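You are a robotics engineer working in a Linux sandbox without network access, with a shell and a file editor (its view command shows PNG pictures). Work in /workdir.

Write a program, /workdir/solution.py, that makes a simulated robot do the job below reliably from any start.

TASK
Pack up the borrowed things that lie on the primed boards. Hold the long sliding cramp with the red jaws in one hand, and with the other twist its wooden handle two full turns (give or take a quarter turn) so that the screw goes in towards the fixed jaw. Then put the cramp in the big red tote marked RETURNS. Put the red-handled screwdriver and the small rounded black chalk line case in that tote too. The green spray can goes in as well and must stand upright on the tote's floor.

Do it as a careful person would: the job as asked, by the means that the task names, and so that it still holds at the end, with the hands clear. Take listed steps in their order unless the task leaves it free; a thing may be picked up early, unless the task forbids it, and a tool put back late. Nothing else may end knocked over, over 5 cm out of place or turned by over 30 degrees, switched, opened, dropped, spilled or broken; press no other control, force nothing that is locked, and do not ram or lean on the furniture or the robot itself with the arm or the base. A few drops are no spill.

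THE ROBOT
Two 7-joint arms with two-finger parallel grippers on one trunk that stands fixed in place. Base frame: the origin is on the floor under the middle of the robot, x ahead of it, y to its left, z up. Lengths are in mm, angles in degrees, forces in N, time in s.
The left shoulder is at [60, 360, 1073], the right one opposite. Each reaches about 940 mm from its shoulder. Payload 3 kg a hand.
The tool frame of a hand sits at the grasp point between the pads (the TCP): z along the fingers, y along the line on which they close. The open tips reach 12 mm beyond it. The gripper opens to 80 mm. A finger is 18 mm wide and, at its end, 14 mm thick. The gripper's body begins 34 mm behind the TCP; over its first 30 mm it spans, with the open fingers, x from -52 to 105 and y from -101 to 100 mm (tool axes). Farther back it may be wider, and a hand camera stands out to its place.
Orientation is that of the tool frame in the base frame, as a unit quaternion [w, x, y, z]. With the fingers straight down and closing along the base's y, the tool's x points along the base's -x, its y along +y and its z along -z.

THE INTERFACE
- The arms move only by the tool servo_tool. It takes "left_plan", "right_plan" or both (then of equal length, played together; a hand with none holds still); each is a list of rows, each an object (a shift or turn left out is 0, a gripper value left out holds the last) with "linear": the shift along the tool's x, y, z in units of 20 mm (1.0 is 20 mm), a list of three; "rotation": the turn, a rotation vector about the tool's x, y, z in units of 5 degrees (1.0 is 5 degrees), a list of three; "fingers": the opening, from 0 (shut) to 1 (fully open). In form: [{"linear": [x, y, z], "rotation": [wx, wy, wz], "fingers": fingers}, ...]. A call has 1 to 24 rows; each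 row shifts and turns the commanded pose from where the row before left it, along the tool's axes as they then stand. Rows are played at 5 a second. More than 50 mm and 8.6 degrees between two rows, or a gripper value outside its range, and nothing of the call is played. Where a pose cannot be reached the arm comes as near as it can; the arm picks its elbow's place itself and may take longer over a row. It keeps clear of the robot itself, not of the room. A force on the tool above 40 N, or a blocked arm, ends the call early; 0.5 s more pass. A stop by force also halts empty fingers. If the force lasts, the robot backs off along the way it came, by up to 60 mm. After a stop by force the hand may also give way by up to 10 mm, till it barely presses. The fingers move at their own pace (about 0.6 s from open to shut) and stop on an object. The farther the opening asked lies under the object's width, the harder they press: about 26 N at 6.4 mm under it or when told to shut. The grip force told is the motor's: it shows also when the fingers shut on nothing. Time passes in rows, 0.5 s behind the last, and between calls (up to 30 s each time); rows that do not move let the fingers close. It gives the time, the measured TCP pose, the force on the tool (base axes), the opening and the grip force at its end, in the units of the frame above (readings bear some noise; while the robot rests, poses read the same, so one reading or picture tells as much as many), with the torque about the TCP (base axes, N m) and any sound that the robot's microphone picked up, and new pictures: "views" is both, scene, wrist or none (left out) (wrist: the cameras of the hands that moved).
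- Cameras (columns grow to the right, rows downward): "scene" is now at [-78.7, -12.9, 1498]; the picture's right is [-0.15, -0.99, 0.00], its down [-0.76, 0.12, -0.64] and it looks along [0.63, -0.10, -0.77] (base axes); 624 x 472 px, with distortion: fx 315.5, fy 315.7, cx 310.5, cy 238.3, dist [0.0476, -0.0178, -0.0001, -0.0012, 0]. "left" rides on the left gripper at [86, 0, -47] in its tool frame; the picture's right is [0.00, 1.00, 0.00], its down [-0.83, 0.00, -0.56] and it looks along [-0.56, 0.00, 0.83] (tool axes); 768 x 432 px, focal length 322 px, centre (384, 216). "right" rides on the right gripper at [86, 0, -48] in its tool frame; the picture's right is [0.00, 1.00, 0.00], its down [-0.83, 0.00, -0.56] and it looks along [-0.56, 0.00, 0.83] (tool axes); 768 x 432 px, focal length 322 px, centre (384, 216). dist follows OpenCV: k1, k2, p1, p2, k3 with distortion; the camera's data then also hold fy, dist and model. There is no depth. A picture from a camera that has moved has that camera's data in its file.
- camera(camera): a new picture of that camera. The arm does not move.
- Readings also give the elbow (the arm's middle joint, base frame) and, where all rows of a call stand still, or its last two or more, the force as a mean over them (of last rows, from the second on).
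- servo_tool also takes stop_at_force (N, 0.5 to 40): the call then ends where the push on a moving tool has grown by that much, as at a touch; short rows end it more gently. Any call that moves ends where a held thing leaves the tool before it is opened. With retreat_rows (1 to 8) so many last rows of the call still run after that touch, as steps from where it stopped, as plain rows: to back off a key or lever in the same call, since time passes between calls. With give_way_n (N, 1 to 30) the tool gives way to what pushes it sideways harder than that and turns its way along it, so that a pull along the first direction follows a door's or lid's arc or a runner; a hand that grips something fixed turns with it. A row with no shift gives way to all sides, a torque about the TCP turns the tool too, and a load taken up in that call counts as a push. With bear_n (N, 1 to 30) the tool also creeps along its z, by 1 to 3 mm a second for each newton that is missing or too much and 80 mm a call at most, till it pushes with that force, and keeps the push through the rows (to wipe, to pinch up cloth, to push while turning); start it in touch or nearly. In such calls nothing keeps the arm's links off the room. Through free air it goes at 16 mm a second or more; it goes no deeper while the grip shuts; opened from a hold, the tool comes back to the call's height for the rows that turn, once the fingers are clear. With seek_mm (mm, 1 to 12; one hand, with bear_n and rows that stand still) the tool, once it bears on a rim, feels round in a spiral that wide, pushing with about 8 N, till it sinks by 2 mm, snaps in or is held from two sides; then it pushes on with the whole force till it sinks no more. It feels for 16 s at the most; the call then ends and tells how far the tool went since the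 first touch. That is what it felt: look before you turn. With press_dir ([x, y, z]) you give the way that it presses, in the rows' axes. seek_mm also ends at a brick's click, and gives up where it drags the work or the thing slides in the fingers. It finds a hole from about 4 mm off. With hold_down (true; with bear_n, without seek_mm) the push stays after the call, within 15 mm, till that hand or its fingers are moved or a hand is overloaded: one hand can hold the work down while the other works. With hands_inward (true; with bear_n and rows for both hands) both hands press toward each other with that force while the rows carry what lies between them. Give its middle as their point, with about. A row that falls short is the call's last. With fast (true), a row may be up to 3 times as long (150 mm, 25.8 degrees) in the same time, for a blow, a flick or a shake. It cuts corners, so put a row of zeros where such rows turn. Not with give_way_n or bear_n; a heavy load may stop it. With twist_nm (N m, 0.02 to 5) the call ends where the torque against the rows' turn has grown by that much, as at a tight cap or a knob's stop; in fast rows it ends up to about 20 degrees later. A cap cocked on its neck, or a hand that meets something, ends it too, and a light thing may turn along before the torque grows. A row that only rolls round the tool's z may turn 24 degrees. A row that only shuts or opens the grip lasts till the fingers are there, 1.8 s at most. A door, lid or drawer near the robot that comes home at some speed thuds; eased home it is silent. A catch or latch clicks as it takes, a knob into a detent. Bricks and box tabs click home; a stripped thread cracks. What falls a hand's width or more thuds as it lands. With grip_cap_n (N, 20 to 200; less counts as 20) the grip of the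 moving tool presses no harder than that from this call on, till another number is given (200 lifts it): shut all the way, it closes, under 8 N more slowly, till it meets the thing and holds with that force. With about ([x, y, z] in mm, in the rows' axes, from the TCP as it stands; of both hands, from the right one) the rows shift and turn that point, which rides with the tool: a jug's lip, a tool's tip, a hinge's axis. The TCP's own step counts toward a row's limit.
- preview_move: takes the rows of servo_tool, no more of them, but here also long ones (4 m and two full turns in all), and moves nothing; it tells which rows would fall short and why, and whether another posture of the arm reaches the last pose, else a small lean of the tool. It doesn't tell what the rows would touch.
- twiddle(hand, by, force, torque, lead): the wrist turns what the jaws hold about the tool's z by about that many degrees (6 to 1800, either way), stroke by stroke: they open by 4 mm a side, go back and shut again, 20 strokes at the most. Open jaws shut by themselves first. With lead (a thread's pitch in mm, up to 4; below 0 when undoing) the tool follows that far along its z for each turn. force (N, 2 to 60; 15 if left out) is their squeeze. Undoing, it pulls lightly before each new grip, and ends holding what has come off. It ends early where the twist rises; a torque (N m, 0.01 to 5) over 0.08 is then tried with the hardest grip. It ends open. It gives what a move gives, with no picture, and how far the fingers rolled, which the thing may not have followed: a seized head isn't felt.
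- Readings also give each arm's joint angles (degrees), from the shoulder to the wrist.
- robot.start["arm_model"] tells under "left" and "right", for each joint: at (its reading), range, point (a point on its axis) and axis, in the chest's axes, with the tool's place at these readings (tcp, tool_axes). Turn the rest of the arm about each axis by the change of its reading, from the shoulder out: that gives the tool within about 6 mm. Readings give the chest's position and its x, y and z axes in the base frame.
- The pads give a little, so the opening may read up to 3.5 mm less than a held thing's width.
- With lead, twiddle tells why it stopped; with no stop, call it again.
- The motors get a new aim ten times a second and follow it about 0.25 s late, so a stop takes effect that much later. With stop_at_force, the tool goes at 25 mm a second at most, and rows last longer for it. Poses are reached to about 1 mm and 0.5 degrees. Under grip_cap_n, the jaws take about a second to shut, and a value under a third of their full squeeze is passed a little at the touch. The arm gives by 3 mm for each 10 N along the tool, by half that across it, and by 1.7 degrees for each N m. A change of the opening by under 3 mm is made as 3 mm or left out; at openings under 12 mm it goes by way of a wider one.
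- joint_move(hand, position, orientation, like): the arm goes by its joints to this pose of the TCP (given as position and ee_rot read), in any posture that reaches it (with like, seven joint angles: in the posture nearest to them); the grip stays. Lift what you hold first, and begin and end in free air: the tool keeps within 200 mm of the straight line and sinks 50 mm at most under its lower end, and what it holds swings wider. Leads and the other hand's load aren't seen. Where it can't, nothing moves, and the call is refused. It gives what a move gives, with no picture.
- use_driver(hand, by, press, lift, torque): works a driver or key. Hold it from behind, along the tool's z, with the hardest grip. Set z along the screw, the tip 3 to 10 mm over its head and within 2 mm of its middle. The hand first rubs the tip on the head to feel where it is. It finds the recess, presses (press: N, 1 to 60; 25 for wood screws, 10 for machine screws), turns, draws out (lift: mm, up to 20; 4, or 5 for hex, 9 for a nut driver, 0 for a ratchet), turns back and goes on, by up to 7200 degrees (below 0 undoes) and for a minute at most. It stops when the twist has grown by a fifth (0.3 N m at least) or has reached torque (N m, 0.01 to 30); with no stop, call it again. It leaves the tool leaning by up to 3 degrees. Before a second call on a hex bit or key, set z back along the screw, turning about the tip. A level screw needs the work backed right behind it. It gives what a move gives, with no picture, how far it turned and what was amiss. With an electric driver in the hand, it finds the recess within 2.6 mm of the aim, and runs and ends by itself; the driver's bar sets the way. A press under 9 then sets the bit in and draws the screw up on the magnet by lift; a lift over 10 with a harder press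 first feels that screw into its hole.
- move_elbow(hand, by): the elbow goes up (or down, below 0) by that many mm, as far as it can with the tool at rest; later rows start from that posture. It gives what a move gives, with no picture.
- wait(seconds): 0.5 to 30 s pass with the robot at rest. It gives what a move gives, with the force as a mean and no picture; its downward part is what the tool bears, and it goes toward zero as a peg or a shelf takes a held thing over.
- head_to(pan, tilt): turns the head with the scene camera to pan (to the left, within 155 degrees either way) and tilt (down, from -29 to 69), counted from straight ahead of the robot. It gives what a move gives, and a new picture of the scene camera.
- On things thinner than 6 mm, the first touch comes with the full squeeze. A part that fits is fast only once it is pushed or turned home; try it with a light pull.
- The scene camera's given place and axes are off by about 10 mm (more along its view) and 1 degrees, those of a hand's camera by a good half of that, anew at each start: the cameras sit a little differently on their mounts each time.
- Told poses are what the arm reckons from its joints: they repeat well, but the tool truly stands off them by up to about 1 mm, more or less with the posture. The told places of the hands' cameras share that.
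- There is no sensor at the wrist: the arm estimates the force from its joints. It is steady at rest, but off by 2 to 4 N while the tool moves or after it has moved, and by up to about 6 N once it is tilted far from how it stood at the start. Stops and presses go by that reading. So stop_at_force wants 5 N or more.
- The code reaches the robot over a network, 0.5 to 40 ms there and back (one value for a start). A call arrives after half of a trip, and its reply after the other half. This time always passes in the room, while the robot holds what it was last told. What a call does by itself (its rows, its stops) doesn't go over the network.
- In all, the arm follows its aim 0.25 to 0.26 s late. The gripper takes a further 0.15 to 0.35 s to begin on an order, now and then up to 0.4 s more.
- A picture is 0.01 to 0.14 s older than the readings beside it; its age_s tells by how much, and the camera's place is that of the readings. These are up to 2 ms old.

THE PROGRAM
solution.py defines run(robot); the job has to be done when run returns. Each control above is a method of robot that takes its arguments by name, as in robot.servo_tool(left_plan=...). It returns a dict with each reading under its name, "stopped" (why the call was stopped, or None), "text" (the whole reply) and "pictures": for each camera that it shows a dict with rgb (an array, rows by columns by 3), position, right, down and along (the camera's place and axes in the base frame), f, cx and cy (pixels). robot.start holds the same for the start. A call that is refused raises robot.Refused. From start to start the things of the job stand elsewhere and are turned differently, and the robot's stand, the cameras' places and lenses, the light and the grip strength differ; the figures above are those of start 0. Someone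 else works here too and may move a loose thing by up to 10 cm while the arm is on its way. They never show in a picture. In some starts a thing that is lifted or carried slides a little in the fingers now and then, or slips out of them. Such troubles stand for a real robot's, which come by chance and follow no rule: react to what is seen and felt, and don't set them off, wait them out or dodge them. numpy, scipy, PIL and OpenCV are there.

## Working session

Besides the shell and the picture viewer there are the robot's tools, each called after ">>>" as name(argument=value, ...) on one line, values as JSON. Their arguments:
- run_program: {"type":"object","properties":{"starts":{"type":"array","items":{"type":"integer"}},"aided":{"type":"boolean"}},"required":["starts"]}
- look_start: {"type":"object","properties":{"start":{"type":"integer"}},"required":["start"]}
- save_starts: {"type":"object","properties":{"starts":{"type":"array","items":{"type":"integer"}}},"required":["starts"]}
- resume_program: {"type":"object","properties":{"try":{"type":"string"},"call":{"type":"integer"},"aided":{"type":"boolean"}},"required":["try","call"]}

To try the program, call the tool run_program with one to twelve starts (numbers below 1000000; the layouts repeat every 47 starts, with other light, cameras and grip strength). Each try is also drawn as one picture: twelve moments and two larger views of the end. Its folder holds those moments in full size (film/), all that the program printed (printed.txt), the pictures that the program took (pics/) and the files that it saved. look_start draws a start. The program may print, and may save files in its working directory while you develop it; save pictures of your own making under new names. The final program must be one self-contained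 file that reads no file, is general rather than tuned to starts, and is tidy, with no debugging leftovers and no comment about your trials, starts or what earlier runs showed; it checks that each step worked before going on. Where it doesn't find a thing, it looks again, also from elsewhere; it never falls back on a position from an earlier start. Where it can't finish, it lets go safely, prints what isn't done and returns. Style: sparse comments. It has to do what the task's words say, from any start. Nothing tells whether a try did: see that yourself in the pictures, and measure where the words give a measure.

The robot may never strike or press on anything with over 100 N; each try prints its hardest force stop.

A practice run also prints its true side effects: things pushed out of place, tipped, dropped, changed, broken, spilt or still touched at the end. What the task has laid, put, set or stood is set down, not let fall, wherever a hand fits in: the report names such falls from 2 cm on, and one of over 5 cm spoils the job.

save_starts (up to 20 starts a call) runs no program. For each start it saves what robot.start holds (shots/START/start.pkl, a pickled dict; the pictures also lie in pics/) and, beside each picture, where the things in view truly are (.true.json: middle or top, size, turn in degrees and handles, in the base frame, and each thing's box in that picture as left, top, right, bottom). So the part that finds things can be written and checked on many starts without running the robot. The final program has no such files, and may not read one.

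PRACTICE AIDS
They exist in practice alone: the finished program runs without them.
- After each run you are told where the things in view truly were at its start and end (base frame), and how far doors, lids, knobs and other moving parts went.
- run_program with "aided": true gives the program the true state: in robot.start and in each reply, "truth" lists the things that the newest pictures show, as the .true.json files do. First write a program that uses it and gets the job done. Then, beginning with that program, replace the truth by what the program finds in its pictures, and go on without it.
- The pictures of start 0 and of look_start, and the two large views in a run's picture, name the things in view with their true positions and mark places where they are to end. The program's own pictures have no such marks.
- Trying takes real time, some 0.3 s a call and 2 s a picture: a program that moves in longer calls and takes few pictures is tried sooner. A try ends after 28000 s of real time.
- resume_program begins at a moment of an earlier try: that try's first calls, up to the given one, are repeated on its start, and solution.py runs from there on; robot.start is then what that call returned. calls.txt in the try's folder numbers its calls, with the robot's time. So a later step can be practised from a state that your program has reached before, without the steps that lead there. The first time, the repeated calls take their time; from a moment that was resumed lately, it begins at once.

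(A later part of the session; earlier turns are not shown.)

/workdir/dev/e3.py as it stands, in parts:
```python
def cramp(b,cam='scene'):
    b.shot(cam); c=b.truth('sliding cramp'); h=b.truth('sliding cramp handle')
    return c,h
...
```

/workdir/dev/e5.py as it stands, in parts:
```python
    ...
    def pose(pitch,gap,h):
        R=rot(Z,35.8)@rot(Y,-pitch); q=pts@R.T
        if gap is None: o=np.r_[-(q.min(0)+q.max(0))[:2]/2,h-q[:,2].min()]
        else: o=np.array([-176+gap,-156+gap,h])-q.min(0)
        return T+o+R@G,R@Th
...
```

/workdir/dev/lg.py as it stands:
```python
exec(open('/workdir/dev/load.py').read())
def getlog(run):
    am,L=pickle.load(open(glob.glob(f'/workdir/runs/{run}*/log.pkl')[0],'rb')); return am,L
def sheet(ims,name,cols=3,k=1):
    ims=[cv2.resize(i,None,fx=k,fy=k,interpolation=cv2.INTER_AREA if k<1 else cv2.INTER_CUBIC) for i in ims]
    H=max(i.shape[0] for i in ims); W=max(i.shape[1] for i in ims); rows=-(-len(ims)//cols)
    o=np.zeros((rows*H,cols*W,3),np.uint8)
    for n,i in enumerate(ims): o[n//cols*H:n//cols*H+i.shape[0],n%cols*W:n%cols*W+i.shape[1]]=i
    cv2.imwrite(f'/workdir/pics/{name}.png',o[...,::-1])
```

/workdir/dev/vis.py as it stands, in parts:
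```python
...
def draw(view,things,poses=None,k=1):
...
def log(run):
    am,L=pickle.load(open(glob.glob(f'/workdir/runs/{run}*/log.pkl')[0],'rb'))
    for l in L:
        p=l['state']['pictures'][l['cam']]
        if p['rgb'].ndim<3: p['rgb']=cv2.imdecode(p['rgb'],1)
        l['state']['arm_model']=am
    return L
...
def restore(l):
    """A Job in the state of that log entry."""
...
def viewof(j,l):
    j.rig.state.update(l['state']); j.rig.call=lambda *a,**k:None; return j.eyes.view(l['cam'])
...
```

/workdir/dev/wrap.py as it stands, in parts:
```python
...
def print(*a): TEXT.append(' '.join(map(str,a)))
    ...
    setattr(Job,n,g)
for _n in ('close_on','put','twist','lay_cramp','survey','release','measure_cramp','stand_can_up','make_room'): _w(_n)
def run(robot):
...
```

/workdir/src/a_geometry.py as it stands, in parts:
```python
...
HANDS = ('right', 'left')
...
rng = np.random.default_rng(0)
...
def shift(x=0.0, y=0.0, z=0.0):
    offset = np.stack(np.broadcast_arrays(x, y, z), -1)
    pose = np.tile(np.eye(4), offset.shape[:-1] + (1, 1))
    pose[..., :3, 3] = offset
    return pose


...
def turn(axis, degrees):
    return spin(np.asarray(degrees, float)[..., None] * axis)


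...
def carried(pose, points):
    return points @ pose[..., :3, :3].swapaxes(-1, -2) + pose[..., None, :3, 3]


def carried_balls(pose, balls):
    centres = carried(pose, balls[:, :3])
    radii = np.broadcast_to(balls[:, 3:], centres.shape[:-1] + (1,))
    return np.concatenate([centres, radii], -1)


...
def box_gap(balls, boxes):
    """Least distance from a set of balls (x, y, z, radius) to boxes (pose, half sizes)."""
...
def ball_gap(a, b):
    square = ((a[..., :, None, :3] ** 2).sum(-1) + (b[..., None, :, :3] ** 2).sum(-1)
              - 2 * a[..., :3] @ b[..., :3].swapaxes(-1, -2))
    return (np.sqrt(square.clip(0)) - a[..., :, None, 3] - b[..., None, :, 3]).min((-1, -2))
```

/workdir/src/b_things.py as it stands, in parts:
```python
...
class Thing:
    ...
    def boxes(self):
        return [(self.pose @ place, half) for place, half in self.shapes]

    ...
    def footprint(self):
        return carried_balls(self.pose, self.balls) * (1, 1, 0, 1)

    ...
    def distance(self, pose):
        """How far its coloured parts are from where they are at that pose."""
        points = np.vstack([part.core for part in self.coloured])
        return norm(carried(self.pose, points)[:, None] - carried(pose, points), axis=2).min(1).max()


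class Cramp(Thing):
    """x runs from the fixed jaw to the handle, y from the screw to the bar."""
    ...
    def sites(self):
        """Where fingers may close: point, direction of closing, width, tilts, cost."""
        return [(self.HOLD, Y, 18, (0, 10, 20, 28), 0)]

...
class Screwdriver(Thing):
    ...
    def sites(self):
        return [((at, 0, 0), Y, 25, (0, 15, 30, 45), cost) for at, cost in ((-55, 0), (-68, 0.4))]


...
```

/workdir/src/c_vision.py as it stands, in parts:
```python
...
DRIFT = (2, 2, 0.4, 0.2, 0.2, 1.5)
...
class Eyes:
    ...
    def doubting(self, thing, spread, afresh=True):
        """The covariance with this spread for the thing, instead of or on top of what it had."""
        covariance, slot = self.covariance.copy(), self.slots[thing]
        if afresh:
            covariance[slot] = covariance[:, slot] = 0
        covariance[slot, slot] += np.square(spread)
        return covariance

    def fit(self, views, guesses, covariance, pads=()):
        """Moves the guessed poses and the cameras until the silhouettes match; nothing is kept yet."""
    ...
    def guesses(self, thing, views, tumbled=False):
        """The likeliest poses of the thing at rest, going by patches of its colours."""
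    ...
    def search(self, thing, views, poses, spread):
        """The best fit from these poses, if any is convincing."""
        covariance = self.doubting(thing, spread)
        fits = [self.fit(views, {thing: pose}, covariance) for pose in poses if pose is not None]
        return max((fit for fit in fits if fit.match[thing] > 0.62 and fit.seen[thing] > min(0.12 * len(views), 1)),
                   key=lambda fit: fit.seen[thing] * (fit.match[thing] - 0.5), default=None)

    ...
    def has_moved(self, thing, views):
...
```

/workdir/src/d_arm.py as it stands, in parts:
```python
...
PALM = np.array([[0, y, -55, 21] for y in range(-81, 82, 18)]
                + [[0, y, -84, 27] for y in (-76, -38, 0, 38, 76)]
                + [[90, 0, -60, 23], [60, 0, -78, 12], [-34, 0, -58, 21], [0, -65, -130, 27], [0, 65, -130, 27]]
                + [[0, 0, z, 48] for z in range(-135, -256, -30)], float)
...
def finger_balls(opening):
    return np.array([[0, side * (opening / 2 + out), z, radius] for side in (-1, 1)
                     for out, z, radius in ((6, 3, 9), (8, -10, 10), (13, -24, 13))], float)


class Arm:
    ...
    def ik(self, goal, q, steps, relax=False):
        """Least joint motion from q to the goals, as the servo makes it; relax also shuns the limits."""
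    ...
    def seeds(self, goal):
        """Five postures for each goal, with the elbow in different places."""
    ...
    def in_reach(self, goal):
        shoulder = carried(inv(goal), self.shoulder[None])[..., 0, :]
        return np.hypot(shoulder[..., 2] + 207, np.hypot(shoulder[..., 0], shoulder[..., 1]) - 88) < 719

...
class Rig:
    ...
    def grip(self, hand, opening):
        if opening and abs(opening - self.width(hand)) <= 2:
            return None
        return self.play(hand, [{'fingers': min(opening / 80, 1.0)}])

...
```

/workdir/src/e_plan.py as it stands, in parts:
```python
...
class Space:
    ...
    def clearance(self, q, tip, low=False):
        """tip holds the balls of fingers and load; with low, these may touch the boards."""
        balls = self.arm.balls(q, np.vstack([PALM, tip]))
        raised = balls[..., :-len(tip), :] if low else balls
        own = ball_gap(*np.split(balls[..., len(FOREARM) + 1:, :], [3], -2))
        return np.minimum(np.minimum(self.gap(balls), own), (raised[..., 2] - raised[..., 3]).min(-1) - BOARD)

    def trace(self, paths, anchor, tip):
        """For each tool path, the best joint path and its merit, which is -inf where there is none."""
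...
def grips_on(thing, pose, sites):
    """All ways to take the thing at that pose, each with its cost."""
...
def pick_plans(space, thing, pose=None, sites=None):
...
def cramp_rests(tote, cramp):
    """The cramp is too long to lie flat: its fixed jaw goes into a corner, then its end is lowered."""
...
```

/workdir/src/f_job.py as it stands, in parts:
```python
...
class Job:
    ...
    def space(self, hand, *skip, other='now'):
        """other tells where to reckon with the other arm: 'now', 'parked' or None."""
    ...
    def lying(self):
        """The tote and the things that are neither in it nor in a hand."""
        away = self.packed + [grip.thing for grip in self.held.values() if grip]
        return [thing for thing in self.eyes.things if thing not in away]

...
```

View /workdir/pics/f.png

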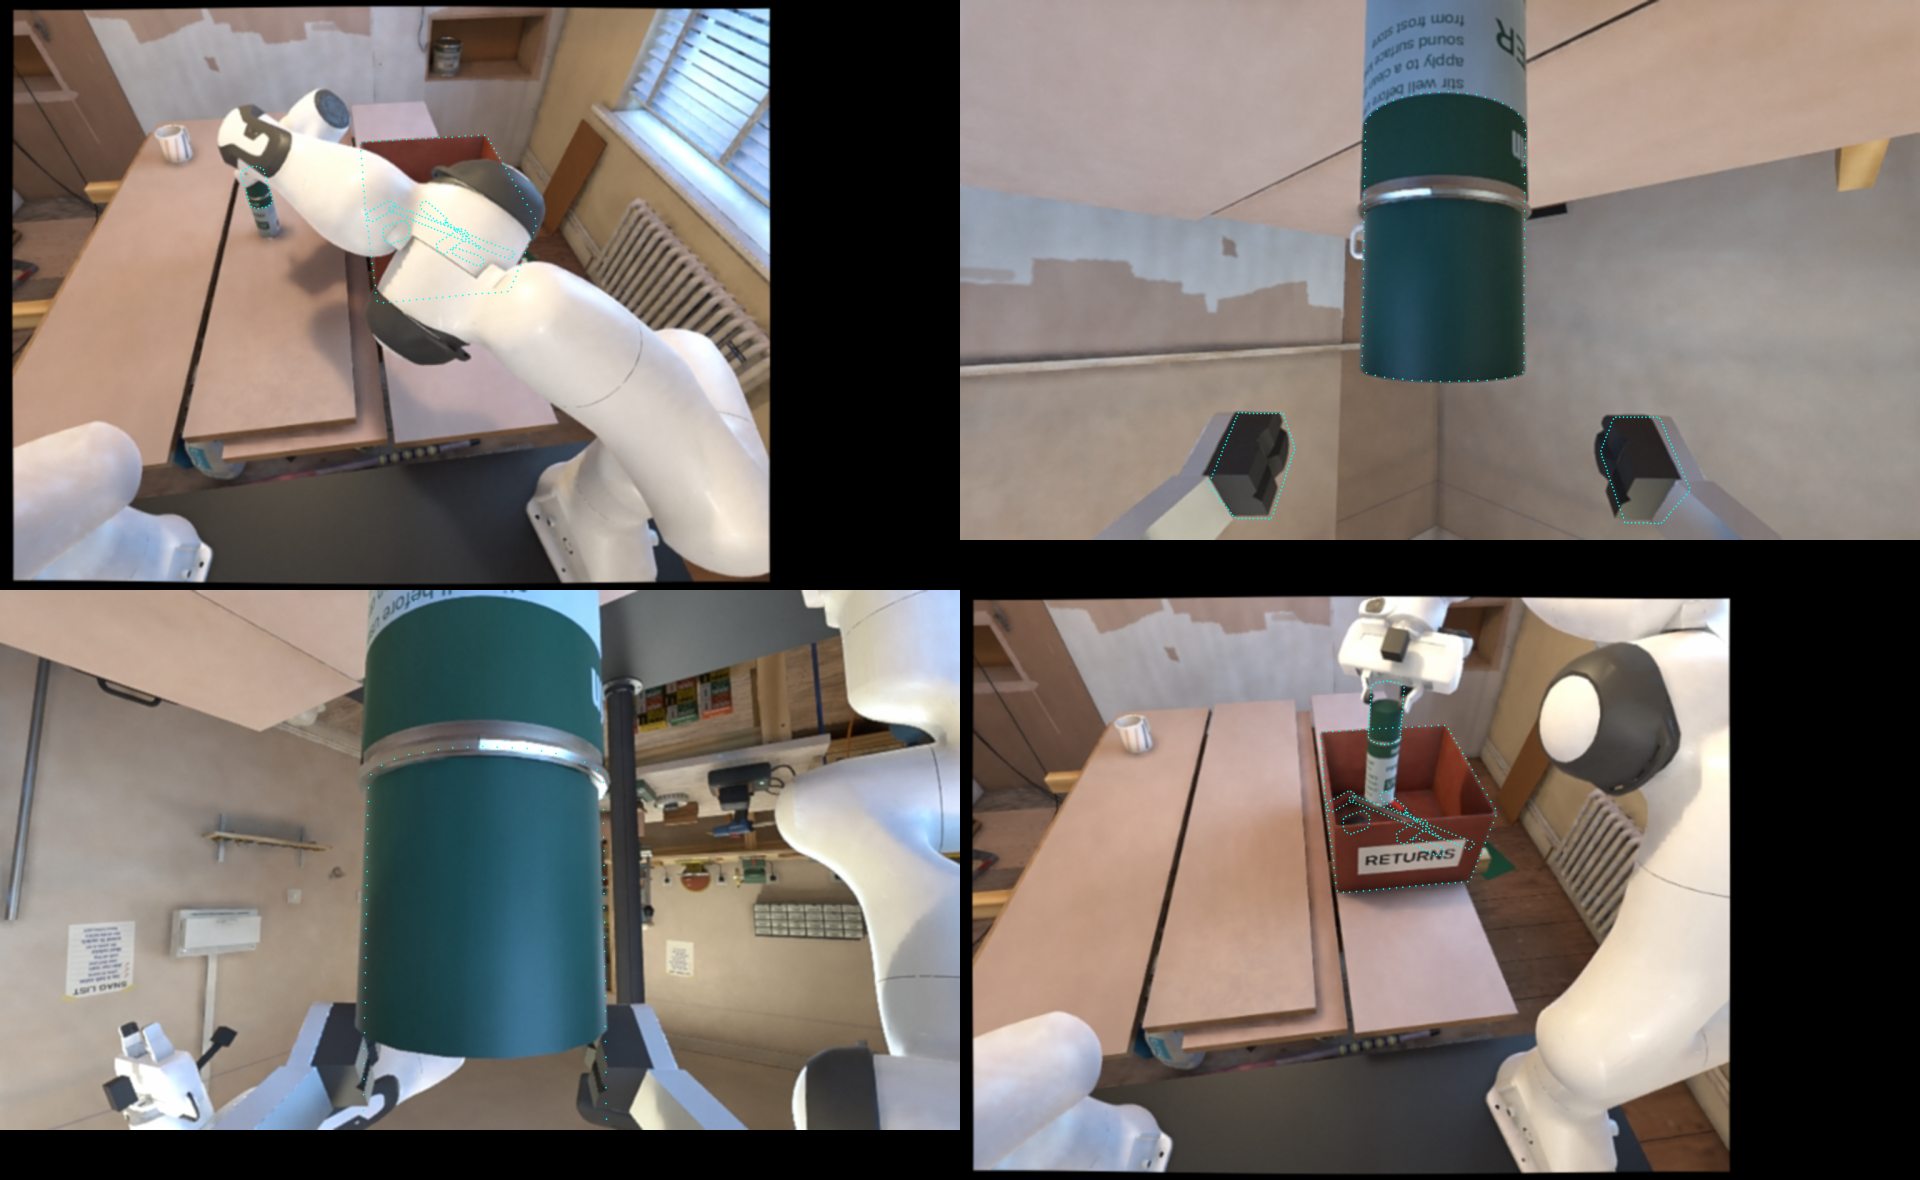

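```bash
cd /workdir; for s in 72 77; do echo == $s; grep -v '^   #' runs/021_start$s/log.txt | cut -c1-130 | head -24; done; echo == 58;  grep -v '^   #' runs/021_start58/log.txt | cut -c1-130; echo == 75; head -14 runs/021_start75/log.txt | cut -c1-150; echo == 84;  head -40 runs/021_start84/log.txt | cut -c1-150
```

```text
== 72
28 survey [-1 0 1] [-0 0 -0]t2 [1 -0 0]t23 [-1 0 1] [-0 0 1]
28 pick left cramp 1.0 [0.0 -0.3 -1.0]
66 pick right cramp 3.3 [-0.0 0.5 -0.9]
94 twist
   turned 720 731.2 grip [-37 29 -0]
187 lay_cramp
   touch [701 -255 861]
227 pick right screwdriver 2.0 [0.0 0.0 -1.0]
254 put right 5.9 [665 144 825]
   touch [668 147 826]
272 pick right screwdriver 2.0 [0.0 0.0 -1.0]
297 put right 5.8 [661 148 825]
   touch [661 149 826]
317 pick right screwdriver 2.0 [-0.0 0.0 -1.0]
341 put right 5.9 [656 151 825]
   touch [656 152 825]
361 pick right screwdriver 2.0 [-0.0 0.0 -1.0]
388 put right 5.8 [649 160 825]
   touch [650 162 825]
406 pick right screwdriver 2.0 [-0.0 -0.0 -1.0]
428 put right 5.8 [647 159 825]
   touch [648 160 824]
441 pick right screwdriver 2.0 [0.0 0.0 -1.0]
467 put right 5.8 [663 147 825]
== 77
28 survey [-1 0 -1] [1 3 -1] [1 1 -1] [0 0 0] [2 1 0]
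28 pick left cramp 1.8 [-0.3 -0.4 -0.9]
66 pick right cramp 3.5 [-0.1 -0.1 -1.0]
88 twist
   turned 720 726.0 grip [-35 30 -4]
174 lay_cramp
184 put right 5.0 [399 122 819]
   touch [399 121 826]
213 pick left cramp 1.6 [0.5 0.5 -0.7]
   touch [284 3 849]
Setback: the fingers did not get hold of the cramp.
265 survey [0 0 -1] [0 2 -2] [3 1 -6]t23 [1 1 -0] [2 1 0]
265 pick left cramp 1.8 [-0.4 -0.4 -0.9]
297 pick right cramp 3.4 [-0.1 -0.1 -1.0]
320 lay_cramp
   touch [702 -256 857]
355 make_room
363 pick left spray can 2.0 [-0.0 0.0 -1.0]
382 put left 7.0 [460 110 963]
   touch [462 107 965]
399 pick left screwdriver 2.0 [0.0 -0.0 -1.0]
   touch [778 142 825]
418 put left 6.0 [562 171 825]
   touch [568 170 826]
== 58
30 survey [-1 -1 1] [-0 1 0] [-0 -0 -0] [-0 -1 1] [0 -1 0]
30 pick right cramp 3.6 [0.2 -0.4 -0.9]
62 twist
   turned 720 728.5 grip [-28 30 6]
157 lay_cramp
   touch [658 -302 875]
191 pick right screwdriver 2.0 [0.0 -0.0 -1.0]
Setback: the tote is no longer where it was.
239 survey [-1 0 1] [-0 -1 1]t23 [-0 -1 0] [0 -1 0]
239 pick right screwdriver 2.0 [0.0 -0.0 -1.0]
Setback: the tote is no longer where it was.
289 survey [-1 -1 1] [-0 -1 1]t23 [-0 -2 0] [0 -1 0]
289 pick left screwdriver 1.9 [0.0 0.3 -1.0]
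319 put left 6.9 [572 64 827]
   touch [573 64 827]
350 pick right screwdriver 1.9 [-0.3 -0.0 -1.0]
371 put right 6.9 [553 73 827]
   touch [553 74 829]
385 pick right screwdriver 1.9 [-0.3 -0.0 -1.0]
Setback: the tote is no longer where it was.
434 survey [-1 -1 1] [-0 -1 1]t23 [0 -1 0] [1 -1 0]
434 pick right screwdriver 1.9 [-0.3 -0.0 -1.0]
Setback: the tote is no longer where it was.
485 survey [-1 -1 0] [-0 -1 1]t23 [0 -2 0] [1 -1 0]
485 pick left screwdriver 1.9 [-0.3 -0.0 -1.0]
514 put left 6.9 [547 17 827]
   touch [547 18 827]
540 pick right screwdriver 1.8 [0.2 -0.2 -1.0]
559 put right 6.8 [420 16 827]
   touch [420 18 827]
575 pick right screwdriver 1.9 [-0.2 -0.2 -1.0]
597 put right 3.2 [739 -402 831]
   touch [740 -404 830]
629 make_room
643 pick left spray can 2.0 [0.0 0.0 -1.0]
661 put left 7.0 [429 65 963]
   touch [430 65 965]
677 pick left chalk line 0.1 [0.5 -0.2 -0.9]
698 put left 4.9 [542 53 828]
   touch [542 53 830]
729 pick right chalk line 1.6 [-0.5 0.4 -0.8]
Setback: the chalk line is no longer where it was.
766 survey [-0 -0 1] [0 -1 0] [-0 -1 0]
766 pick right chalk line 1.6 [-0.5 0.4 -0.8]
Setback: the tote is no longer where it was.
815 survey [-1 -1 1] [0 -1 0] [-0 -0 0]
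815 pick right chalk line 1.8 [-0.4 0.3 -0.9]
   touch [640 60 835]
841 put right 6.2 [582 -231 838]
   touch [585 -230 840]
868 pick right spray can 2.0 [-0.0 -0.0 -1.0]
892 put right 6.8 [666 -383 968]
   touch [668 -385 968]
924 end; real 1958 cpu 182
== 75
27 survey [-1 -1 1] [-0 -1 0]t2 [-1 -1 -0] [-0 -1 0] [-0 -2 -0]
27 pick left cramp 1.1 [-0.0 -0.7 -0.7]
   #9 cramp s0.3 m0.90 d[-0 -0 0 0 0 0] e[-0 -0 0]t2
   #10 cramp s0.3 m0.84 d[-1 -1 -0 -0 -0 -0] e[-1 0 -0]t2
   touch [430 570 839]
Setback: the fingers did not get hold of the cramp.
90 survey [-2 -1 1] [-1 -1 -0]t2 [0 -2 0]t23 [-1 -1 0] [-0 -2 -0]
90 pick right cramp 3.0 [0.0 0.3 -0.9]
   #17 cramp s0.4 m0.66 d[0 -1 -0 0 0 0] e[-1 -1 -0]t2
   #18 cramp s0.2 m0.45 d[1 0 0 0 -0 -0] e[-1 -2 -0]t2
   touch [429 402 826]
Setback: the fingers did not get hold of the cramp.
157 survey [-1 -1 1] [-1 -1 -0]t2 [0 -2 1]t23 [-1 -1 0] [-1 -2 -0]
157 pick left cramp 1.1 [-0.0 -0.7 -0.7]
== 84
24 survey [1 -1 1] [0 -1 -1]t2 [0 -1 -0]t23 [2 -1 0] [1 -0 0]
24 pick right cramp 3.3 [-0.0 0.3 -0.9]
   #9 cramp s0.4 m0.72 d[2 0 0 -0 -0 -0] e[0 -3 -1]t2
   #10 cramp s0.2 m0.65 d[0 0 0 -0 -0 -0] e[1 -3 -1]t2
   touch [431 250 827]
Setback: the fingers did not get hold of the cramp.
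95 survey [1 -1 0] [1 -1 -1]t2 [0 -1 0]t23 [2 -1 -0] [1 0 -0]
95 pick left cramp 1.0 [-0.0 -0.7 -0.7]
   #17 cramp s0.3 m0.85 d[-1 0 0 -0 0 -0] e[1 0 -1]t2
   #18 cramp s0.3 m0.89 d[-0 1 0 -0 0 0] e[2 0 -1]t2
   touch [432 419 839]
Setback: the fingers did not get hold of the cramp.
159 survey [1 -1 1] [0 -1 -1]t2 [0 -1 0]t23 [2 -1 -0] [1 -0 -0]
159 pick left cramp 1.0 [0.0 -0.7 -0.7]
   #25 cramp s0.3 m0.85 d[-1 0 0 -0 0 -0] e[1 0 -1]t2
   #26 cramp s0.3 m0.83 d[0 2 0 -0 0 1] e[3 0 -1]t2
   touch [432 419 840]
Setback: the fingers did not get hold of the cramp.
222 survey [1 -1 1] [0 -1 -1]t2 [-0 -1 0]t23 [2 -1 0] [1 -0 0]
222 pick left cramp 1.0 [0.0 -0.7 -0.7]
   #33 cramp s0.3 m0.86 d[-1 0 0 -0 0 -0] e[1 -0 -1]t2
   #34 cramp s0.3 m0.89 d[1 1 0 0 0 0] e[2 -1 -1]t2
   touch [432 419 840]
Setback: the fingers did not get hold of the cramp.
284 survey [1 -1 0] [0 -1 -1]t2 [0 -1 0]t23 [2 -1 0] [1 -0 -0]
284 pick right cramp 3.3 [-0.0 0.3 -0.9]
   #41 cramp s0.4 m0.69 d[2 -0 0 -0 -0 -0] e[0 -3 -1]t2
   #42 cramp s0.2 m0.66 d[0 -0 -0 -0 -0 -0] e[0 -3 -1]t2
   touch [432 250 827]
Setback: the fingers did not get hold of the cramp.
350 survey [1 -1 1] [0 -1 -0]t2 [-0 -2 0]t23 [2 -1 0] [1 -1 0]
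350 pick right cramp 3.3 [-0.0 0.2 -1.0]
   #49 cramp s0.5 m0.70 d[1 -0 -0 -0 0 -0] e[0 -2 -1]t2
   #50 cramp s0.2 m0.56 d[0 0 0 -0 -0 -0] e[0 -2 -1]t2
   touch [431 252 826]
Setback: the fingers did not get hold of the cramp.
414 survey [1 -1 1] [0 -1 -1]t2 [-0 -2 0]t23 [2 -1 -0] [1 -0 -0]
414 pick right cramp 3.3 [-0.0 0.3 -0.9]
   #57 cramp s0.4 m0.74 d[1 0 -0 0 0 -0] e[0 -2 -1]t2
   #58 cramp s0.2 m0.57 d[1 0 0 -0 -0 -1] e[0 -4 -1]t2
```

```bash
cd /workdir; export OMP_NUM_THREADS=1 OPENBLAS_NUM_THREADS=1; grep -v '^   #' runs/021_start84/log.txt | cut -c1-130 | sed -n '38,58p'; cat > dev/p2.py <<'E'
exec(open('/workdir/dev/vis.py').read())
c=Cramp()
for th in range(-60,61,2):
    for p in np.arange(0,35,.5):
        P=carried(turn(Z,th)@turn(Y,-p),c.points); e=np.ptp(P,axis=0)
        if e[0]<=352 and e[1]<=312: print((th,float(p)),end=' '); break
print()
L=log('021_start72'); i=[i for i,l in enumerate(L) if l['tag']=='release'][0]
j,N=restore(L[i+1]); t=N['screwdriver']; tote=j.tote; print(inv(tote.pose)@j.cramp.pose)
import collections
for h in HANDS:
    sp=j.space(h,t,other='parked'); picks=pick_plans(sp,t); print(h,len(picks))
    G=np.array([g.pose for g,_ in grips_on(t,t.pose,t.sites())])
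    x,y,yaw=rng.uniform(-1,1,(3,150000)); rests=tote.pose@shift(x*150,y*130,tote.FLOOR+t.height)@turn(Z,180*yaw)
    load=carried_balls(rests,t.balls); lr=np.minimum(box_gap(load,tote.boxes()),ball_gap(load*(1,1,0,1),j.cramp.footprint())); rests=rests[lr>4]; print('load ok',len(rests))
    for k,g in enumerate(G):
        tool=rests@g; hr=box_gap(carried_balls(tool,np.vstack([PALM,finger_balls(39)])),sp.boxes); ok=hr>4; n=0
        if ok.any():
            T=tool[ok][:60]; q,m=sp.trace(shift(z=235*np.array([1,.75,.5,.3,.12,0]))@T[:,None],5,finger_balls(39)); n=np.isfinite(m).mean()
        print('  ',g[0,3].round(),g[:3,2].round(2),g[0,0].round(),'picked' if any(np.allclose(p.grip.pose,g) for p in picks) else '',ok.sum(),hr.max().round(),round(n,2))
E
python dev/p2.py
```

```text
606 pick right cramp 3.3 [-0.0 0.3 -0.9]
   touch [431 250 826]
Setback: the fingers did not get hold of the cramp.
672 survey [1 -1 1] [0 -2 -0]t2 [-0 -2 0]t23 [2 -1 0] [1 -1 0]
672 pick right cramp 3.3 [-0.0 0.2 -1.0]
   touch [432 252 826]
Setback: the fingers did not get hold of the cramp.
737 survey [1 -1 0] [0 -1 -1]t2 [-0 -1 0]t23 [2 -1 0] [1 -0 -0]
737 pick right cramp 3.3 [-0.0 0.3 -0.9]
   touch [430 250 827]
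Setback: the fingers did not get hold of the cramp.
804 survey [1 -1 1] [0 -1 -0]t2 [-0 -1 0]t23 [2 -1 0] [1 -0 0]
804 pick right cramp 3.3 [-0.0 0.2 -1.0]
   touch [431 252 826]
836 twist
   turned 720 730.5 grip [-30 32 14]
   touch [349 78 839]
991 survey [1 -1 1] [1 -1 -0] [0 -2 0]t23 [2 -1 0] [1 -1 0]
991 pick right screwdriver 1.9 [0.0 0.3 -1.0]
1024 put right 6.9 [617 -153 831]
   touch [616 -154 836]bash:  5809 Killed                     python dev/p2.py
```

```bash
cd /workdir; export OMP_NUM_THREADS=1 OPENBLAS_NUM_THREADS=1; sed -i 's/load=carried_balls(rests,t.balls); lr=np.minimum(box_gap(load,tote.boxes()),ball_gap(load\*(1,1,0,1),j.cramp.footprint()))/lr=np.concatenate([np.minimum(box_gap(load,tote.boxes()),ball_gap(load*(1,1,0,1),j.cramp.footprint())) for load in np.array_split(carried_balls(rests,t.balls),50)])/' dev/p2.py; python dev/p2.py
cat > dev/v13.py <<'E'
exec(open('/workdir/dev/vis.py').read())
for run in sys.argv[1:]:
  L=log(run); ims=[]
  for i in range(1,len(L)-1):
    if L[i]['cam']=='scene' and L[i]['tag'] in('close_on','put','lay_cramp') and L[i+1]['tag']=='survey':
        j,N=restore(L[i-1]); V=[viewof(j,L[k]) for k in (i-1,i)]; e=j.eyes
        for t in j.lying():
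            if t.pose is not None and e.has_moved(t,V):
                h=e.fit(V,{t:t.pose},e.doubting(t,DRIFT,False)); th=e.search(t,V,[t.pose,*e.guesses(t,V)],t.spread)
                print(run,i,t.name,np.array([h.seen[t],h.match[t],t.distance(h.poses[t])])*10,th and np.array([th.seen[t],th.match[t],t.distance(th.poses[t])])*10)
                ims+=[draw(v,[t],th.poses if th else None,1) for v in V]
  sheet(ims[:2]+ims[-4:],'f',2)
E
python dev/v13.py 021_start47 021_start58
```

```text
(-56, 33.5) (-54, 31.5) (-52, 29.5) (-50, 27.5) (-48, 24.5) (-46, 20.5) (-44, 16.5) (-42, 21.5) (-40, 25.0) (-38, 27.5) (-36, 29.5) (-34, 31.5) (-32, 33.0) (-30, 34.0) (14, 34.5) (16, 34.0) (18, 33.0) (20, 32.0) (22, 31.0) (24, 29.5) (26, 28.0) (28, 26.0) (30, 23.5) (32, 20.5) (34, 16.5) (36, 12.0) (38, 21.0) (40, 26.0) (42, 30.0) (44, 33.0) 
[[ -0.8   0.6   0.2 -18.9]
 [ -0.6  -0.8   0.1  -3. ]
 [  0.2  -0.    1.  -44.2]
 [  0.    0.    0.    1. ]]
right 10
load ok 4306
   -58.0 [ 0.7  0.  -0.7] -1.0  0 -18.0 0
   -57.0 [ 0.5  0.  -0.9] -1.0  0 -4.0 0
   -56.0 [ 0.3  0.  -1. ] -1.0  0 2.0 0
   -54.0 [-0.3  0.  -1. ] 1.0 picked 60 10.0 0.02
   -55.0 [-0.  0. -1.] -1.0 picked 0 2.0 0
   -55.0 [-0.  0. -1.] 1.0 picked 71 12.0 0.0
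   -54.0 [-0.3  0.  -1. ] -1.0 picked 1 5.0 1.0
   -56.0 [ 0.3  0.  -1. ] 1.0  14 7.0 0.0
   -53.0 [-0.5  0.  -0.9] -1.0 picked 1 6.0 0.0
   -57.0 [ 0.5  0.  -0.9] 1.0  0 -2.0 0
   -72.0 [ 0.7  0.  -0.7] -1.0  0 -22.0 0
   -70.0 [ 0.5  0.  -0.9] -1.0  0 -3.0 0
   -69.0 [ 0.3  0.  -1. ] -1.0  0 3.0 0
   -67.0 [-0.3  0.  -1. ] 1.0 picked 70 12.0 0.02
   -68.0 [-0.  0. -1.] -1.0 picked 0 2.0 0
   -68.0 [-0.  0. -1.] 1.0 picked 79 12.0 0.0
   -67.0 [-0.3  0.  -1. ] -1.0 picked 0 3.0 0
   -69.0 [ 0.3  0.  -1. ] 1.0  15 6.0 0.0
   -66.0 [-0.5  0.  -0.9] -1.0 picked 1 5.0 0.0
   -70.0 [ 0.5  0.  -0.9] 1.0  0 -3.0 0
   -72.0 [ 0.7  0.  -0.7] 1.0  0 -22.0 0
left 17
load ok 4320
   -58.0 [ 0.7  0.  -0.7] -1.0  0 -18.0 0
   -57.0 [ 0.5  0.  -0.9] -1.0  0 -4.0 0
   -56.0 [ 0.3  0.  -1. ] -1.0 picked 0 3.0 0
   -54.0 [-0.3  0.  -1. ] 1.0 picked 60 10.0 0.0
   -55.0 [-0.  0. -1.] -1.0 picked 0 2.0 0
   -55.0 [-0.  0. -1.] 1.0 picked 85 12.0 0.0
   -54.0 [-0.3  0.  -1. ] -1.0 picked 1 5.0 0.0
   -56.0 [ 0.3  0.  -1. ] 1.0 picked 20 6.0 0.0
   -53.0 [-0.5  0.  -0.9] -1.0 picked 4 5.0 0.0
   -57.0 [ 0.5  0.  -0.9] 1.0 picked 0 -2.0 0
   -72.0 [ 0.7  0.  -0.7] -1.0  0 -22.0 0
   -70.0 [ 0.5  0.  -0.9] -1.0  0 -5.0 0
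   -69.0 [ 0.3  0.  -1. ] -1.0 picked 0 2.0 0
   -67.0 [-0.3  0.  -1. ] 1.0 picked 84 13.0 0.0
   -68.0 [-0.  0. -1.] -1.0 picked 0 2.0 0
   -68.0 [-0.  0. -1.] 1.0 picked 86 12.0 0.0
   -67.0 [-0.3  0.  -1. ] -1.0 picked 0 3.0 0
   -69.0 [ 0.3  0.  -1. ] 1.0 picked 12 5.0 0.0
   -66.0 [-0.5  0.  -0.9] -1.0 picked 6 6.0 0.0
   -70.0 [ 0.5  0.  -0.9] 1.0 picked 0 -3.0 0
   -72.0 [ 0.7  0.  -0.7] 1.0 picked 0 -22.0 0
021_start47 43 tote [ 4.   6.9 10.8] [  3.9   8.6 132.2]
021_start47 58 chalk line [10.  0.  0.] None
021_start58 21 tote [4.4 6.5 9.9] [  4.6   8.  160. ]
021_start58 28 tote [4.3 6.2 8. ] [  4.4   8.2 162.4]
021_start58 47 tote [ 4.3  5.9 22.4] [  4.4   8.2 161.9]
021_start58 54 tote [ 4.3  5.9 20.2] [  4.4   8.2 174. ]
021_start58 91 chalk line [13.9  0.   0. ] [ 13.4   7.  870.6]
021_start58 98 tote [4.9 5.7 3.4] [  4.8   7.4 177.3]
```

View /workdir/pics/f.png

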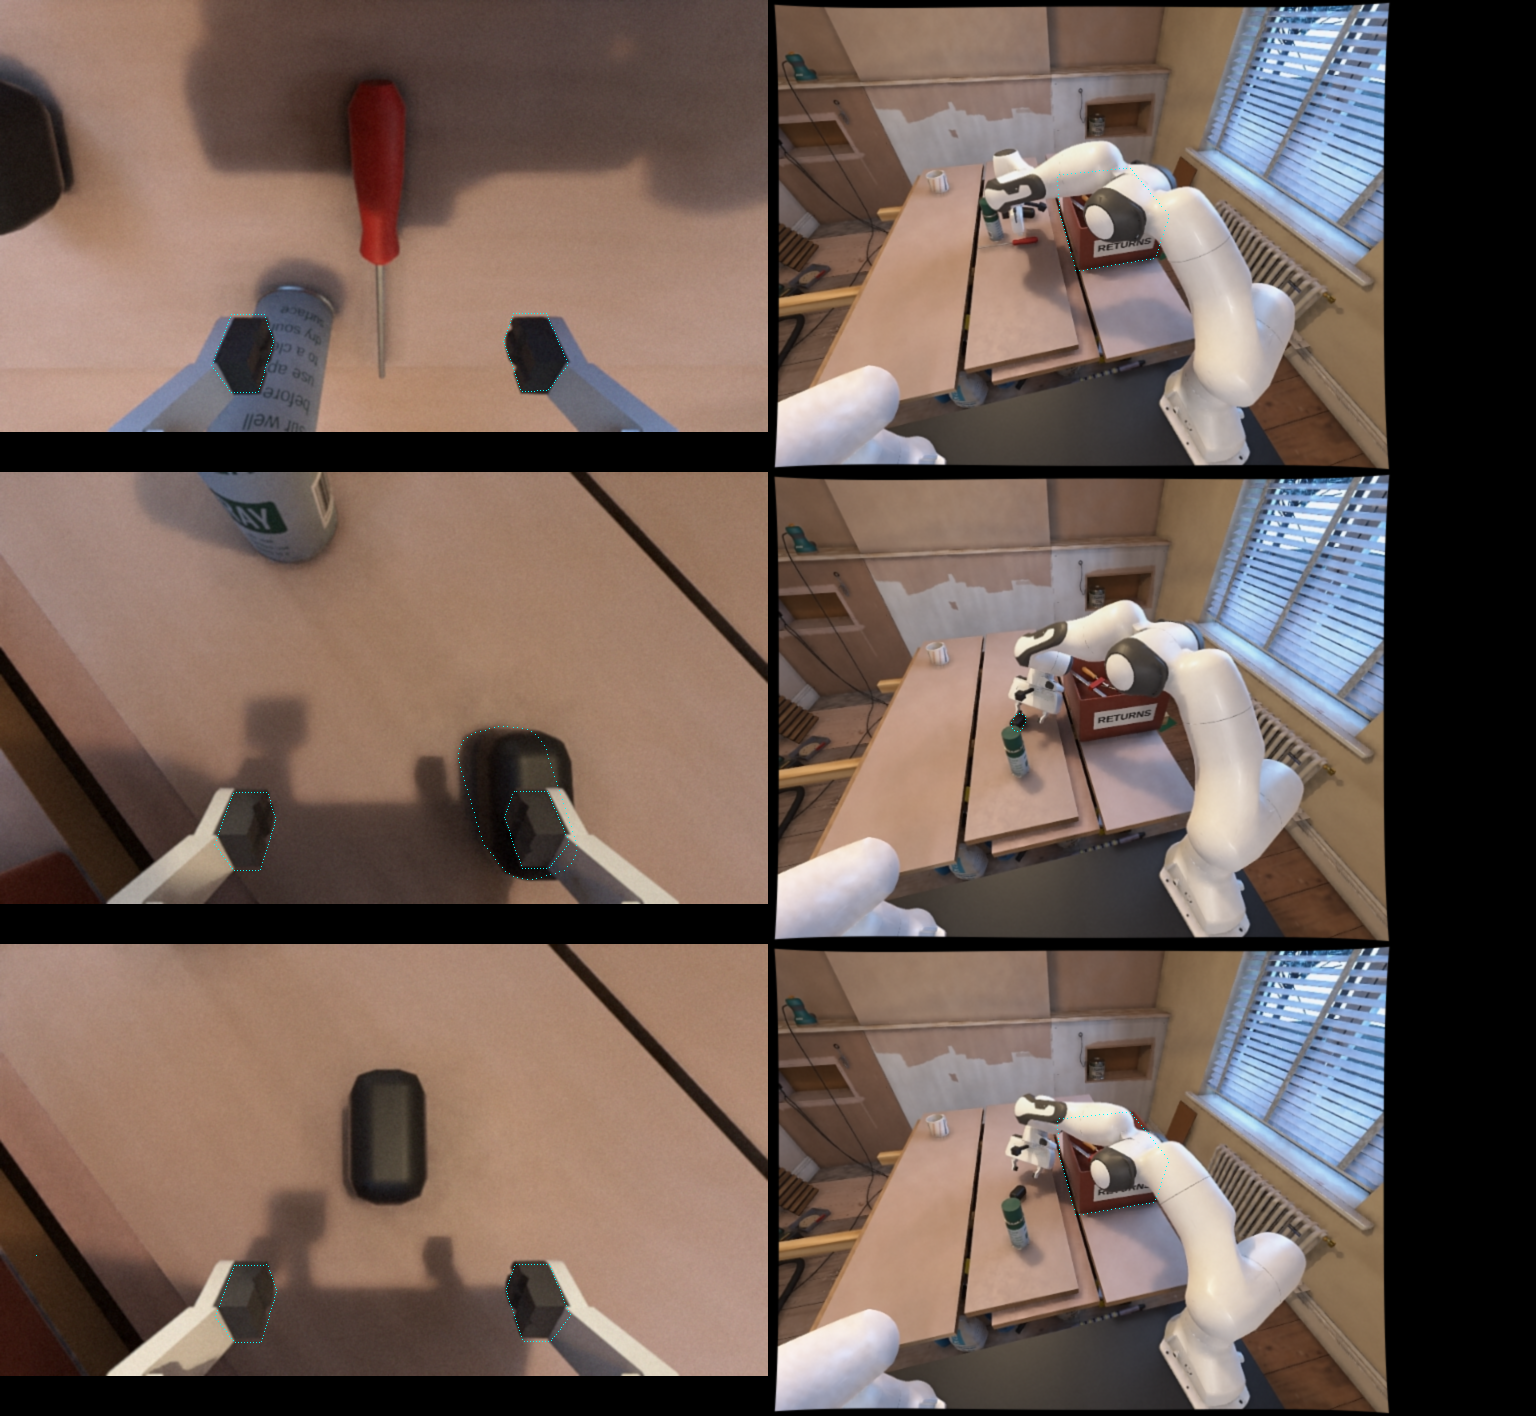

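```bash
cd /workdir; export OMP_NUM_THREADS=1 OPENBLAS_NUM_THREADS=1; cat > dev/p3.py <<'E'
exec(open('/workdir/dev/vis.py').read())
for run in ('021_start77','021_start84','021_start72','021_start63'):
    L=log(run); i=[i for i,l in enumerate(L) if l['tag']=='measure_cramp'][5]
    j,N=restore(L[i+1]); g=j.held['right'] or restore(L[i])[0].held['right']; g=g._replace(thing=j.cramp); j.held['right']=g; sp=j.space('right',other='parked'); arm=sp.arm
    print(run,j.tote.pose[:3,3],g.pose[:3,3],g.pose[:3,2]*100,g.pose[0,0].round())
    paths=cramp_rests(j.tote,j.cramp)@g.pose
    for path in paths:
        goals=np.repeat(path[None],5,0); q=np.zeros((5,8,7)); miss=np.zeros((5,8))
        q[:,4],miss[:,4]=arm.ik(goals[:,4],arm.seeds(path[None,4]),26,True)
        for k in (5,6,7,3,2,1,0): q[:,k],miss[:,k]=arm.ik(goals[:,k],q[:,k-np.sign(k-4)],5)
        sl=np.minimum(q-arm.low,arm.high-q); c=sp.clearance(q,finger_balls(32),True)
        print('  reach',arm.in_reach(path).all(),'miss',miss.max(1),'slack',sl.min((1,2)),sl.min(1).argmin(1),'room',c.min(1),c.argmin(1),'hand',box_gap(carried_balls(path,PALM),sp.boxes).min().round())
E
python dev/p3.py
```

```text
021_start77 [ 729.  -259.8  911.5] [-35.4  30.   -3.6] [-19.3  -2.7 -98.1] -1.0
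  reach True miss [0. 0. 0. 0. 0.] slack [ 1.5 10.5  4.6 25.6 19.9] [5 5 5 5 5] room [ 10.5  -1.9   0.5 -10.8  -0.4] [4 7 6 7 6] hand 29.0
  reach False miss [26.8 23.8 38.9 70.5 17.7] slack [ 6.6  4.  12.1  0.   8.2] [6 6 6 3 3] room [28.7 28.7 25.  13.1 18.3] [3 3 7 7 7] hand 29.0
021_start84 [ 681.4 -161.2  912.6] [-30.1  31.4  13.4] [-21.9  -2.7 -97.5] -1.0
  reach True miss [0. 0. 0. 0. 0.] slack [11.9 11.  10.1  4.8  8.4] [3 6 3 6 3] room [24.8 24.8 24.8 24.8 20.5] [3 3 3 3 7] hand 25.0
  reach True miss [0. 0. 0. 0. 0.] slack [ 1.4  7.   4.2 22.8 20.3] [5 5 5 5 5] room [23.3 19.4 20.3  7.  21.3] [6 7 6 7 5] hand 25.0
021_start72 [ 729.4 -259.7  912.6] [-37.4  29.4  -0.2] [-43.6  -2.3 -90. ] -1.0
  reach True miss [ 0.   0.   0.  25.9  0. ] slack [ 7.3  4.1 15.4  0.  20.5] [5 5 5 6 6] room [-14.9  -6.  -20.4  28.8 -21.3] [7 7 7 7 7] hand 34.0
  reach True miss [0. 0. 0. 0. 0.] slack [20.9 24.5 24.3 35.5 36.7] [5 5 5 1 5] room [ 12.5 -11.4  34.2 -25.4  34.2] [7 7 3 7 3] hand 34.0
021_start63 [ 679.7 -210.1  912.6] [-34.   29.7  -5.4] [-22.8  -6.9 -97.1] -1.0
  reach True miss [ 0.   0.   0.  30.3  0. ] slack [14.9  8.2 20.8  0.  25.3] [6 6 6 6 6] room [26.8 29.7 17.  18.8  9.1] [7 3 7 7 7] hand 30.0
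  reach True miss [12.2  0.   0.   0.   0. ] slack [ 0.   4.8  3.1 21.2 19.5] [5 5 5 5 5] room [  2.6  -7.5  -0.7 -20.7   0.9] [6 7 6 7 5] hand 30.0
```

```bash
cd /workdir; for s in 47 63 72 53 58 75 77 84; do echo "== $s: $(grep -A2 ' put ' runs/021_start$s/log.txt | grep '^   #' | grep -v tote | awk '{printf "%s%s %s %s|",substr($2,1,3),$5,$6,$7}' | cut -c1-400)"; done; grep -h "turned" runs/021*/log.txt;  grep -h -A3 "pick .* cramp" runs/021_start{63,53,72}/log.txt | grep '#' | cut -c1-60; grep -h '#' runs/021*/log.txt | grep -v tote | awk '{s=$3; m=$4; if(s=="UNSEEN"){m=$5}; sub("m","",m); if (m<0.5) print}' | cut -c1-70 | head -40
```

```text
== 47: scrd[3 0 5|chad[3 1 6|sprd[1 -0 1|sprd[0 0 -0|sprd[-0 -0 1|sprd[1 0 -0|
== 63: scrd[-2 -0 0|scrd[5 -0 -3|chad[-1 1 -1|sprd[1 -0 0|
== 72: scrd[4 -0 3|scrm0.27 d[0 -0|scrm0.32 d[0 0|scrm0.34 d[0 0|scrm0.33 d[0 0|scrd[4 -0 4|scrm0.30 d[0 -0|scrm0.29 d[0 0|scrm0.34 d[0 0|scrm0.33 d[0 0|scrm0.20 d[0 -0|scrd[4 1 3|scrd[-0 0 1|scrd[-0 0 1|chad[-0 -0 -1|chad[1 -1 0|sprd[-0 -1 2|
== 53: scrd[-1 0 -1|sprd[-1 1 1|chad[-2 0 1|chad[-2 1 1|sprd[2 -1 2|
== 58: scrd[1 0 -1|scrd[-0 0 3|scrd[0 0 -0|scrd[-1 -0 1|scrd[1 -0 0|sprd[0 0 -1|chad[0 -0 -1|chad[-1 -1 -1|sprd[-1 -0 3|
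== 75: scrd[3 -0 3|chad[2 0 -0|sprd[-2 1 2|
== 77: crad[0 -0 -1|sprd[-2 -0 0|scrd[-2 1 5|scrm0.34 d[0 0|scrm0.32 d[-0 -0|scrd[0 0 1|scrd[1 -1 -1|scrd[-1 0 -1|scrd[0 -1 -1|scrd[-1 -0 -1|scrd[-0 1 -2|scrd[-0 1 -0|scrd[1 -0 1|scrd[0 -0 0|scrd[1 -1 0|chad[-2 -2 4|chad[-2 -2 2|sprd[-0 1 3|
== 84: scrd[1 -0 -3|sprd[-2 0 1|chad[-1 1 0|chad[1 2 -0|chad[0 0 0|sprd[-3 -1 3|
   turned 720 721.5 grip [-36 30 6]
   turned 720 703.9 grip [-35 31 -2]
   turned 720 728.5 grip [-28 30 6]
   turned 720 736.4 grip [-34 30 -5]
   turned 720 731.2 grip [-37 29 -0]
Not done: the handle has been turned by only 0 degrees.
   turned 720 726.0 grip [-35 30 -4]
   turned 720 730.5 grip [-30 32 14]
   #9 cramp s0.3 m0.98 d[1 -0 0 -0 -0 -0] e[1 -0 -1]
   #10 cramp s0.3 m0.97 d[-0 -0 0 -0 -0 -0] e[0 -0 -1]
   #12 cramp s0.5 m0.72 d[-1 1 -0 -0 0 -0] e[-0 1 -2]t4
   #13 cramp s0.2 m0.59 d[1 0 0 0 -0 -0] e[1 2 -2]t4
   #9 cramp s0.4 m0.89 d[1 1 -0 -0 0 0] e[1 -0 -0]
   #10 cramp s0.4 m0.86 d[-0 0 -0 0 0 0] e[1 -0 -0]
   #12 cramp s0.5 m0.69 d[-1 0 -0 0 0 -0] e[0 0 -1]t4
   #13 cramp s0.2 m0.45 d[0 1 0 0 -0 -1] e[-0 1 -1]t4
   #9 cramp s1.0 m0.59 d[2 -0 0 0 0 0] e[-0 -2 0]t2
   #10 cramp s0.9 m0.62 d[0 -0 -0 0 0 -0] e[-0 -2 0]t2
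   #12 cramp s0.2 m0.73 d[-4 -1 -0 0 0 -0] e[-1 2 2]t3
   #13 cramp s0.1 m0.71 d[0 0 -0 -0 -0 -0] e[-1 2 2]t3
   #18 cramp s0.2 m0.41 d[-1 0 0 0 -1 0] e[0 0 -0]t30
   #50 chalk s1.0 m0.44 d[-1 0 -0 0 0 0] e[-0 -1 1]t90
   #51 chalk s1.0 m0.48 d[1 -1 0 0 -0 -0] e[0 -1 2]t90
   #58 chalk UNSEEN s1.0 m0.00 d[0 0 0 -0 -0 0] e[-56 12 2]t90
   #13 cramp s0.2 m0.45 d[0 1 0 0 -0 -1] e[-0 1 -1]t4
   #21 cramp UNSEEN s0.0 m0.17 d[0 0 0 -0 0 -0] e[-1 0 -2]t29
   #18 cramp UNSEEN s0.1 m0.28 d[0 0 0 -0 0 -0] e[-1 -0 4]t31
   #76 screw s0.8 m0.43 d[1 -0 0 -0 0 -1] e[1 1 0]t23
   #21 cramp s0.0 m0.44 d[-0 0 -1 -0 -1 -0] e[-1 -0 -2]t30
   #33 screw s0.8 m0.41 d[5 -0 -3 0 -0 0] e[-1 0 3]t23
   #27 screw s0.7 m0.45 d[4 -0 3 0 2 -0] e[-2 -2 5]t22
   #33 screw UNSEEN s0.7 m0.27 d[0 -0 0 -0 -0 -0] e[-1 -1 5]t22
   #39 screw UNSEEN s0.7 m0.32 d[0 0 0 -0 -0 -0] e[0 -0 1]t22
   #45 screw UNSEEN s0.7 m0.34 d[0 0 0 0 -0 0] e[0 1 -0]t23
   #51 screw UNSEEN s0.7 m0.33 d[0 0 0 -0 -0 0] e[1 1 -1]t23
   #57 screw s0.7 m0.39 d[4 -0 4 0 1 0] e[-2 -2 4]t23
   #63 screw UNSEEN s0.7 m0.30 d[0 -0 0 -0 0 0] e[-1 1 8]t23
   #69 screw UNSEEN s0.7 m0.29 d[0 0 0 0 -0 0] e[-0 1 2]t22
   #75 screw UNSEEN s0.7 m0.34 d[0 0 0 -0 0 -0] e[0 0 0]t23
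   #81 screw UNSEEN s0.7 m0.33 d[0 0 -0 0 0 0] e[0 -1 -1]t23
   #87 screw UNSEEN s0.7 m0.20 d[0 -0 0 -0 0 0] e[2 -0 -0]t23
   #93 screw s0.7 m0.38 d[4 1 3 0 1 -1] e[2 2 3]t23
   #18 cramp s0.2 m0.45 d[1 0 0 0 -0 -0] e[-1 -2 -0]t2
   #137 spray UNSEEN s0.0 m0.00 d[0 0 0 0 0 0] e[-2 -2 3]
   #13 cramp s0.2 m0.38 d[1 0 0 0 -0 -1] e[-1 -0 -1]t4
   #21 cramp s0.1 m0.47 d[0 -0 -1 -0 -1 -0] e[-1 -0 -2]t1
   #22 cramp s0.3 m0.49 d[0 2 -4 -1 3 -0] e[-1 1 1]
   #36 cramp s0.2 m0.47 d[1 0 0 0 -0 -0] e[0 1 -2]t4
   #56 screw UNSEEN s0.4 m0.34 d[0 0 0 0 0 -0] e[1 1 1]t23
   #62 screw UNSEEN s0.4 m0.32 d[-0 -0 0 0 0 0] e[1 1 1]t23
   #66 screw s1.0 m0.47 d[0 0 1 0 -0 -0] e[1 2 2]t23
   #104 screw s0.4 m0.47 d[-0 1 -0 0 -0 -0] e[1 1 -2]t23
   #126 chalk UNSEEN s1.0 m0.00 d[0 0 0 -0 0 0] e[-89 -46 -0]
   #106 cramp s0.2 m0.48 d[0 -0 0 -0 -0 -0] e[0 -3 -0]t2
   #128 spray s0.5 m0.37 d[-2 0 1 -0 1 0] e[1 2 1]
   #141 chalk UNSEEN s1.0 m0.04 d[0 -0 0 0 0 -0] e[1 -0 17]
   #156 spray s1.0 m0.48 d[1 -2 0 -0 -0 0] e[-5 3 1]
```

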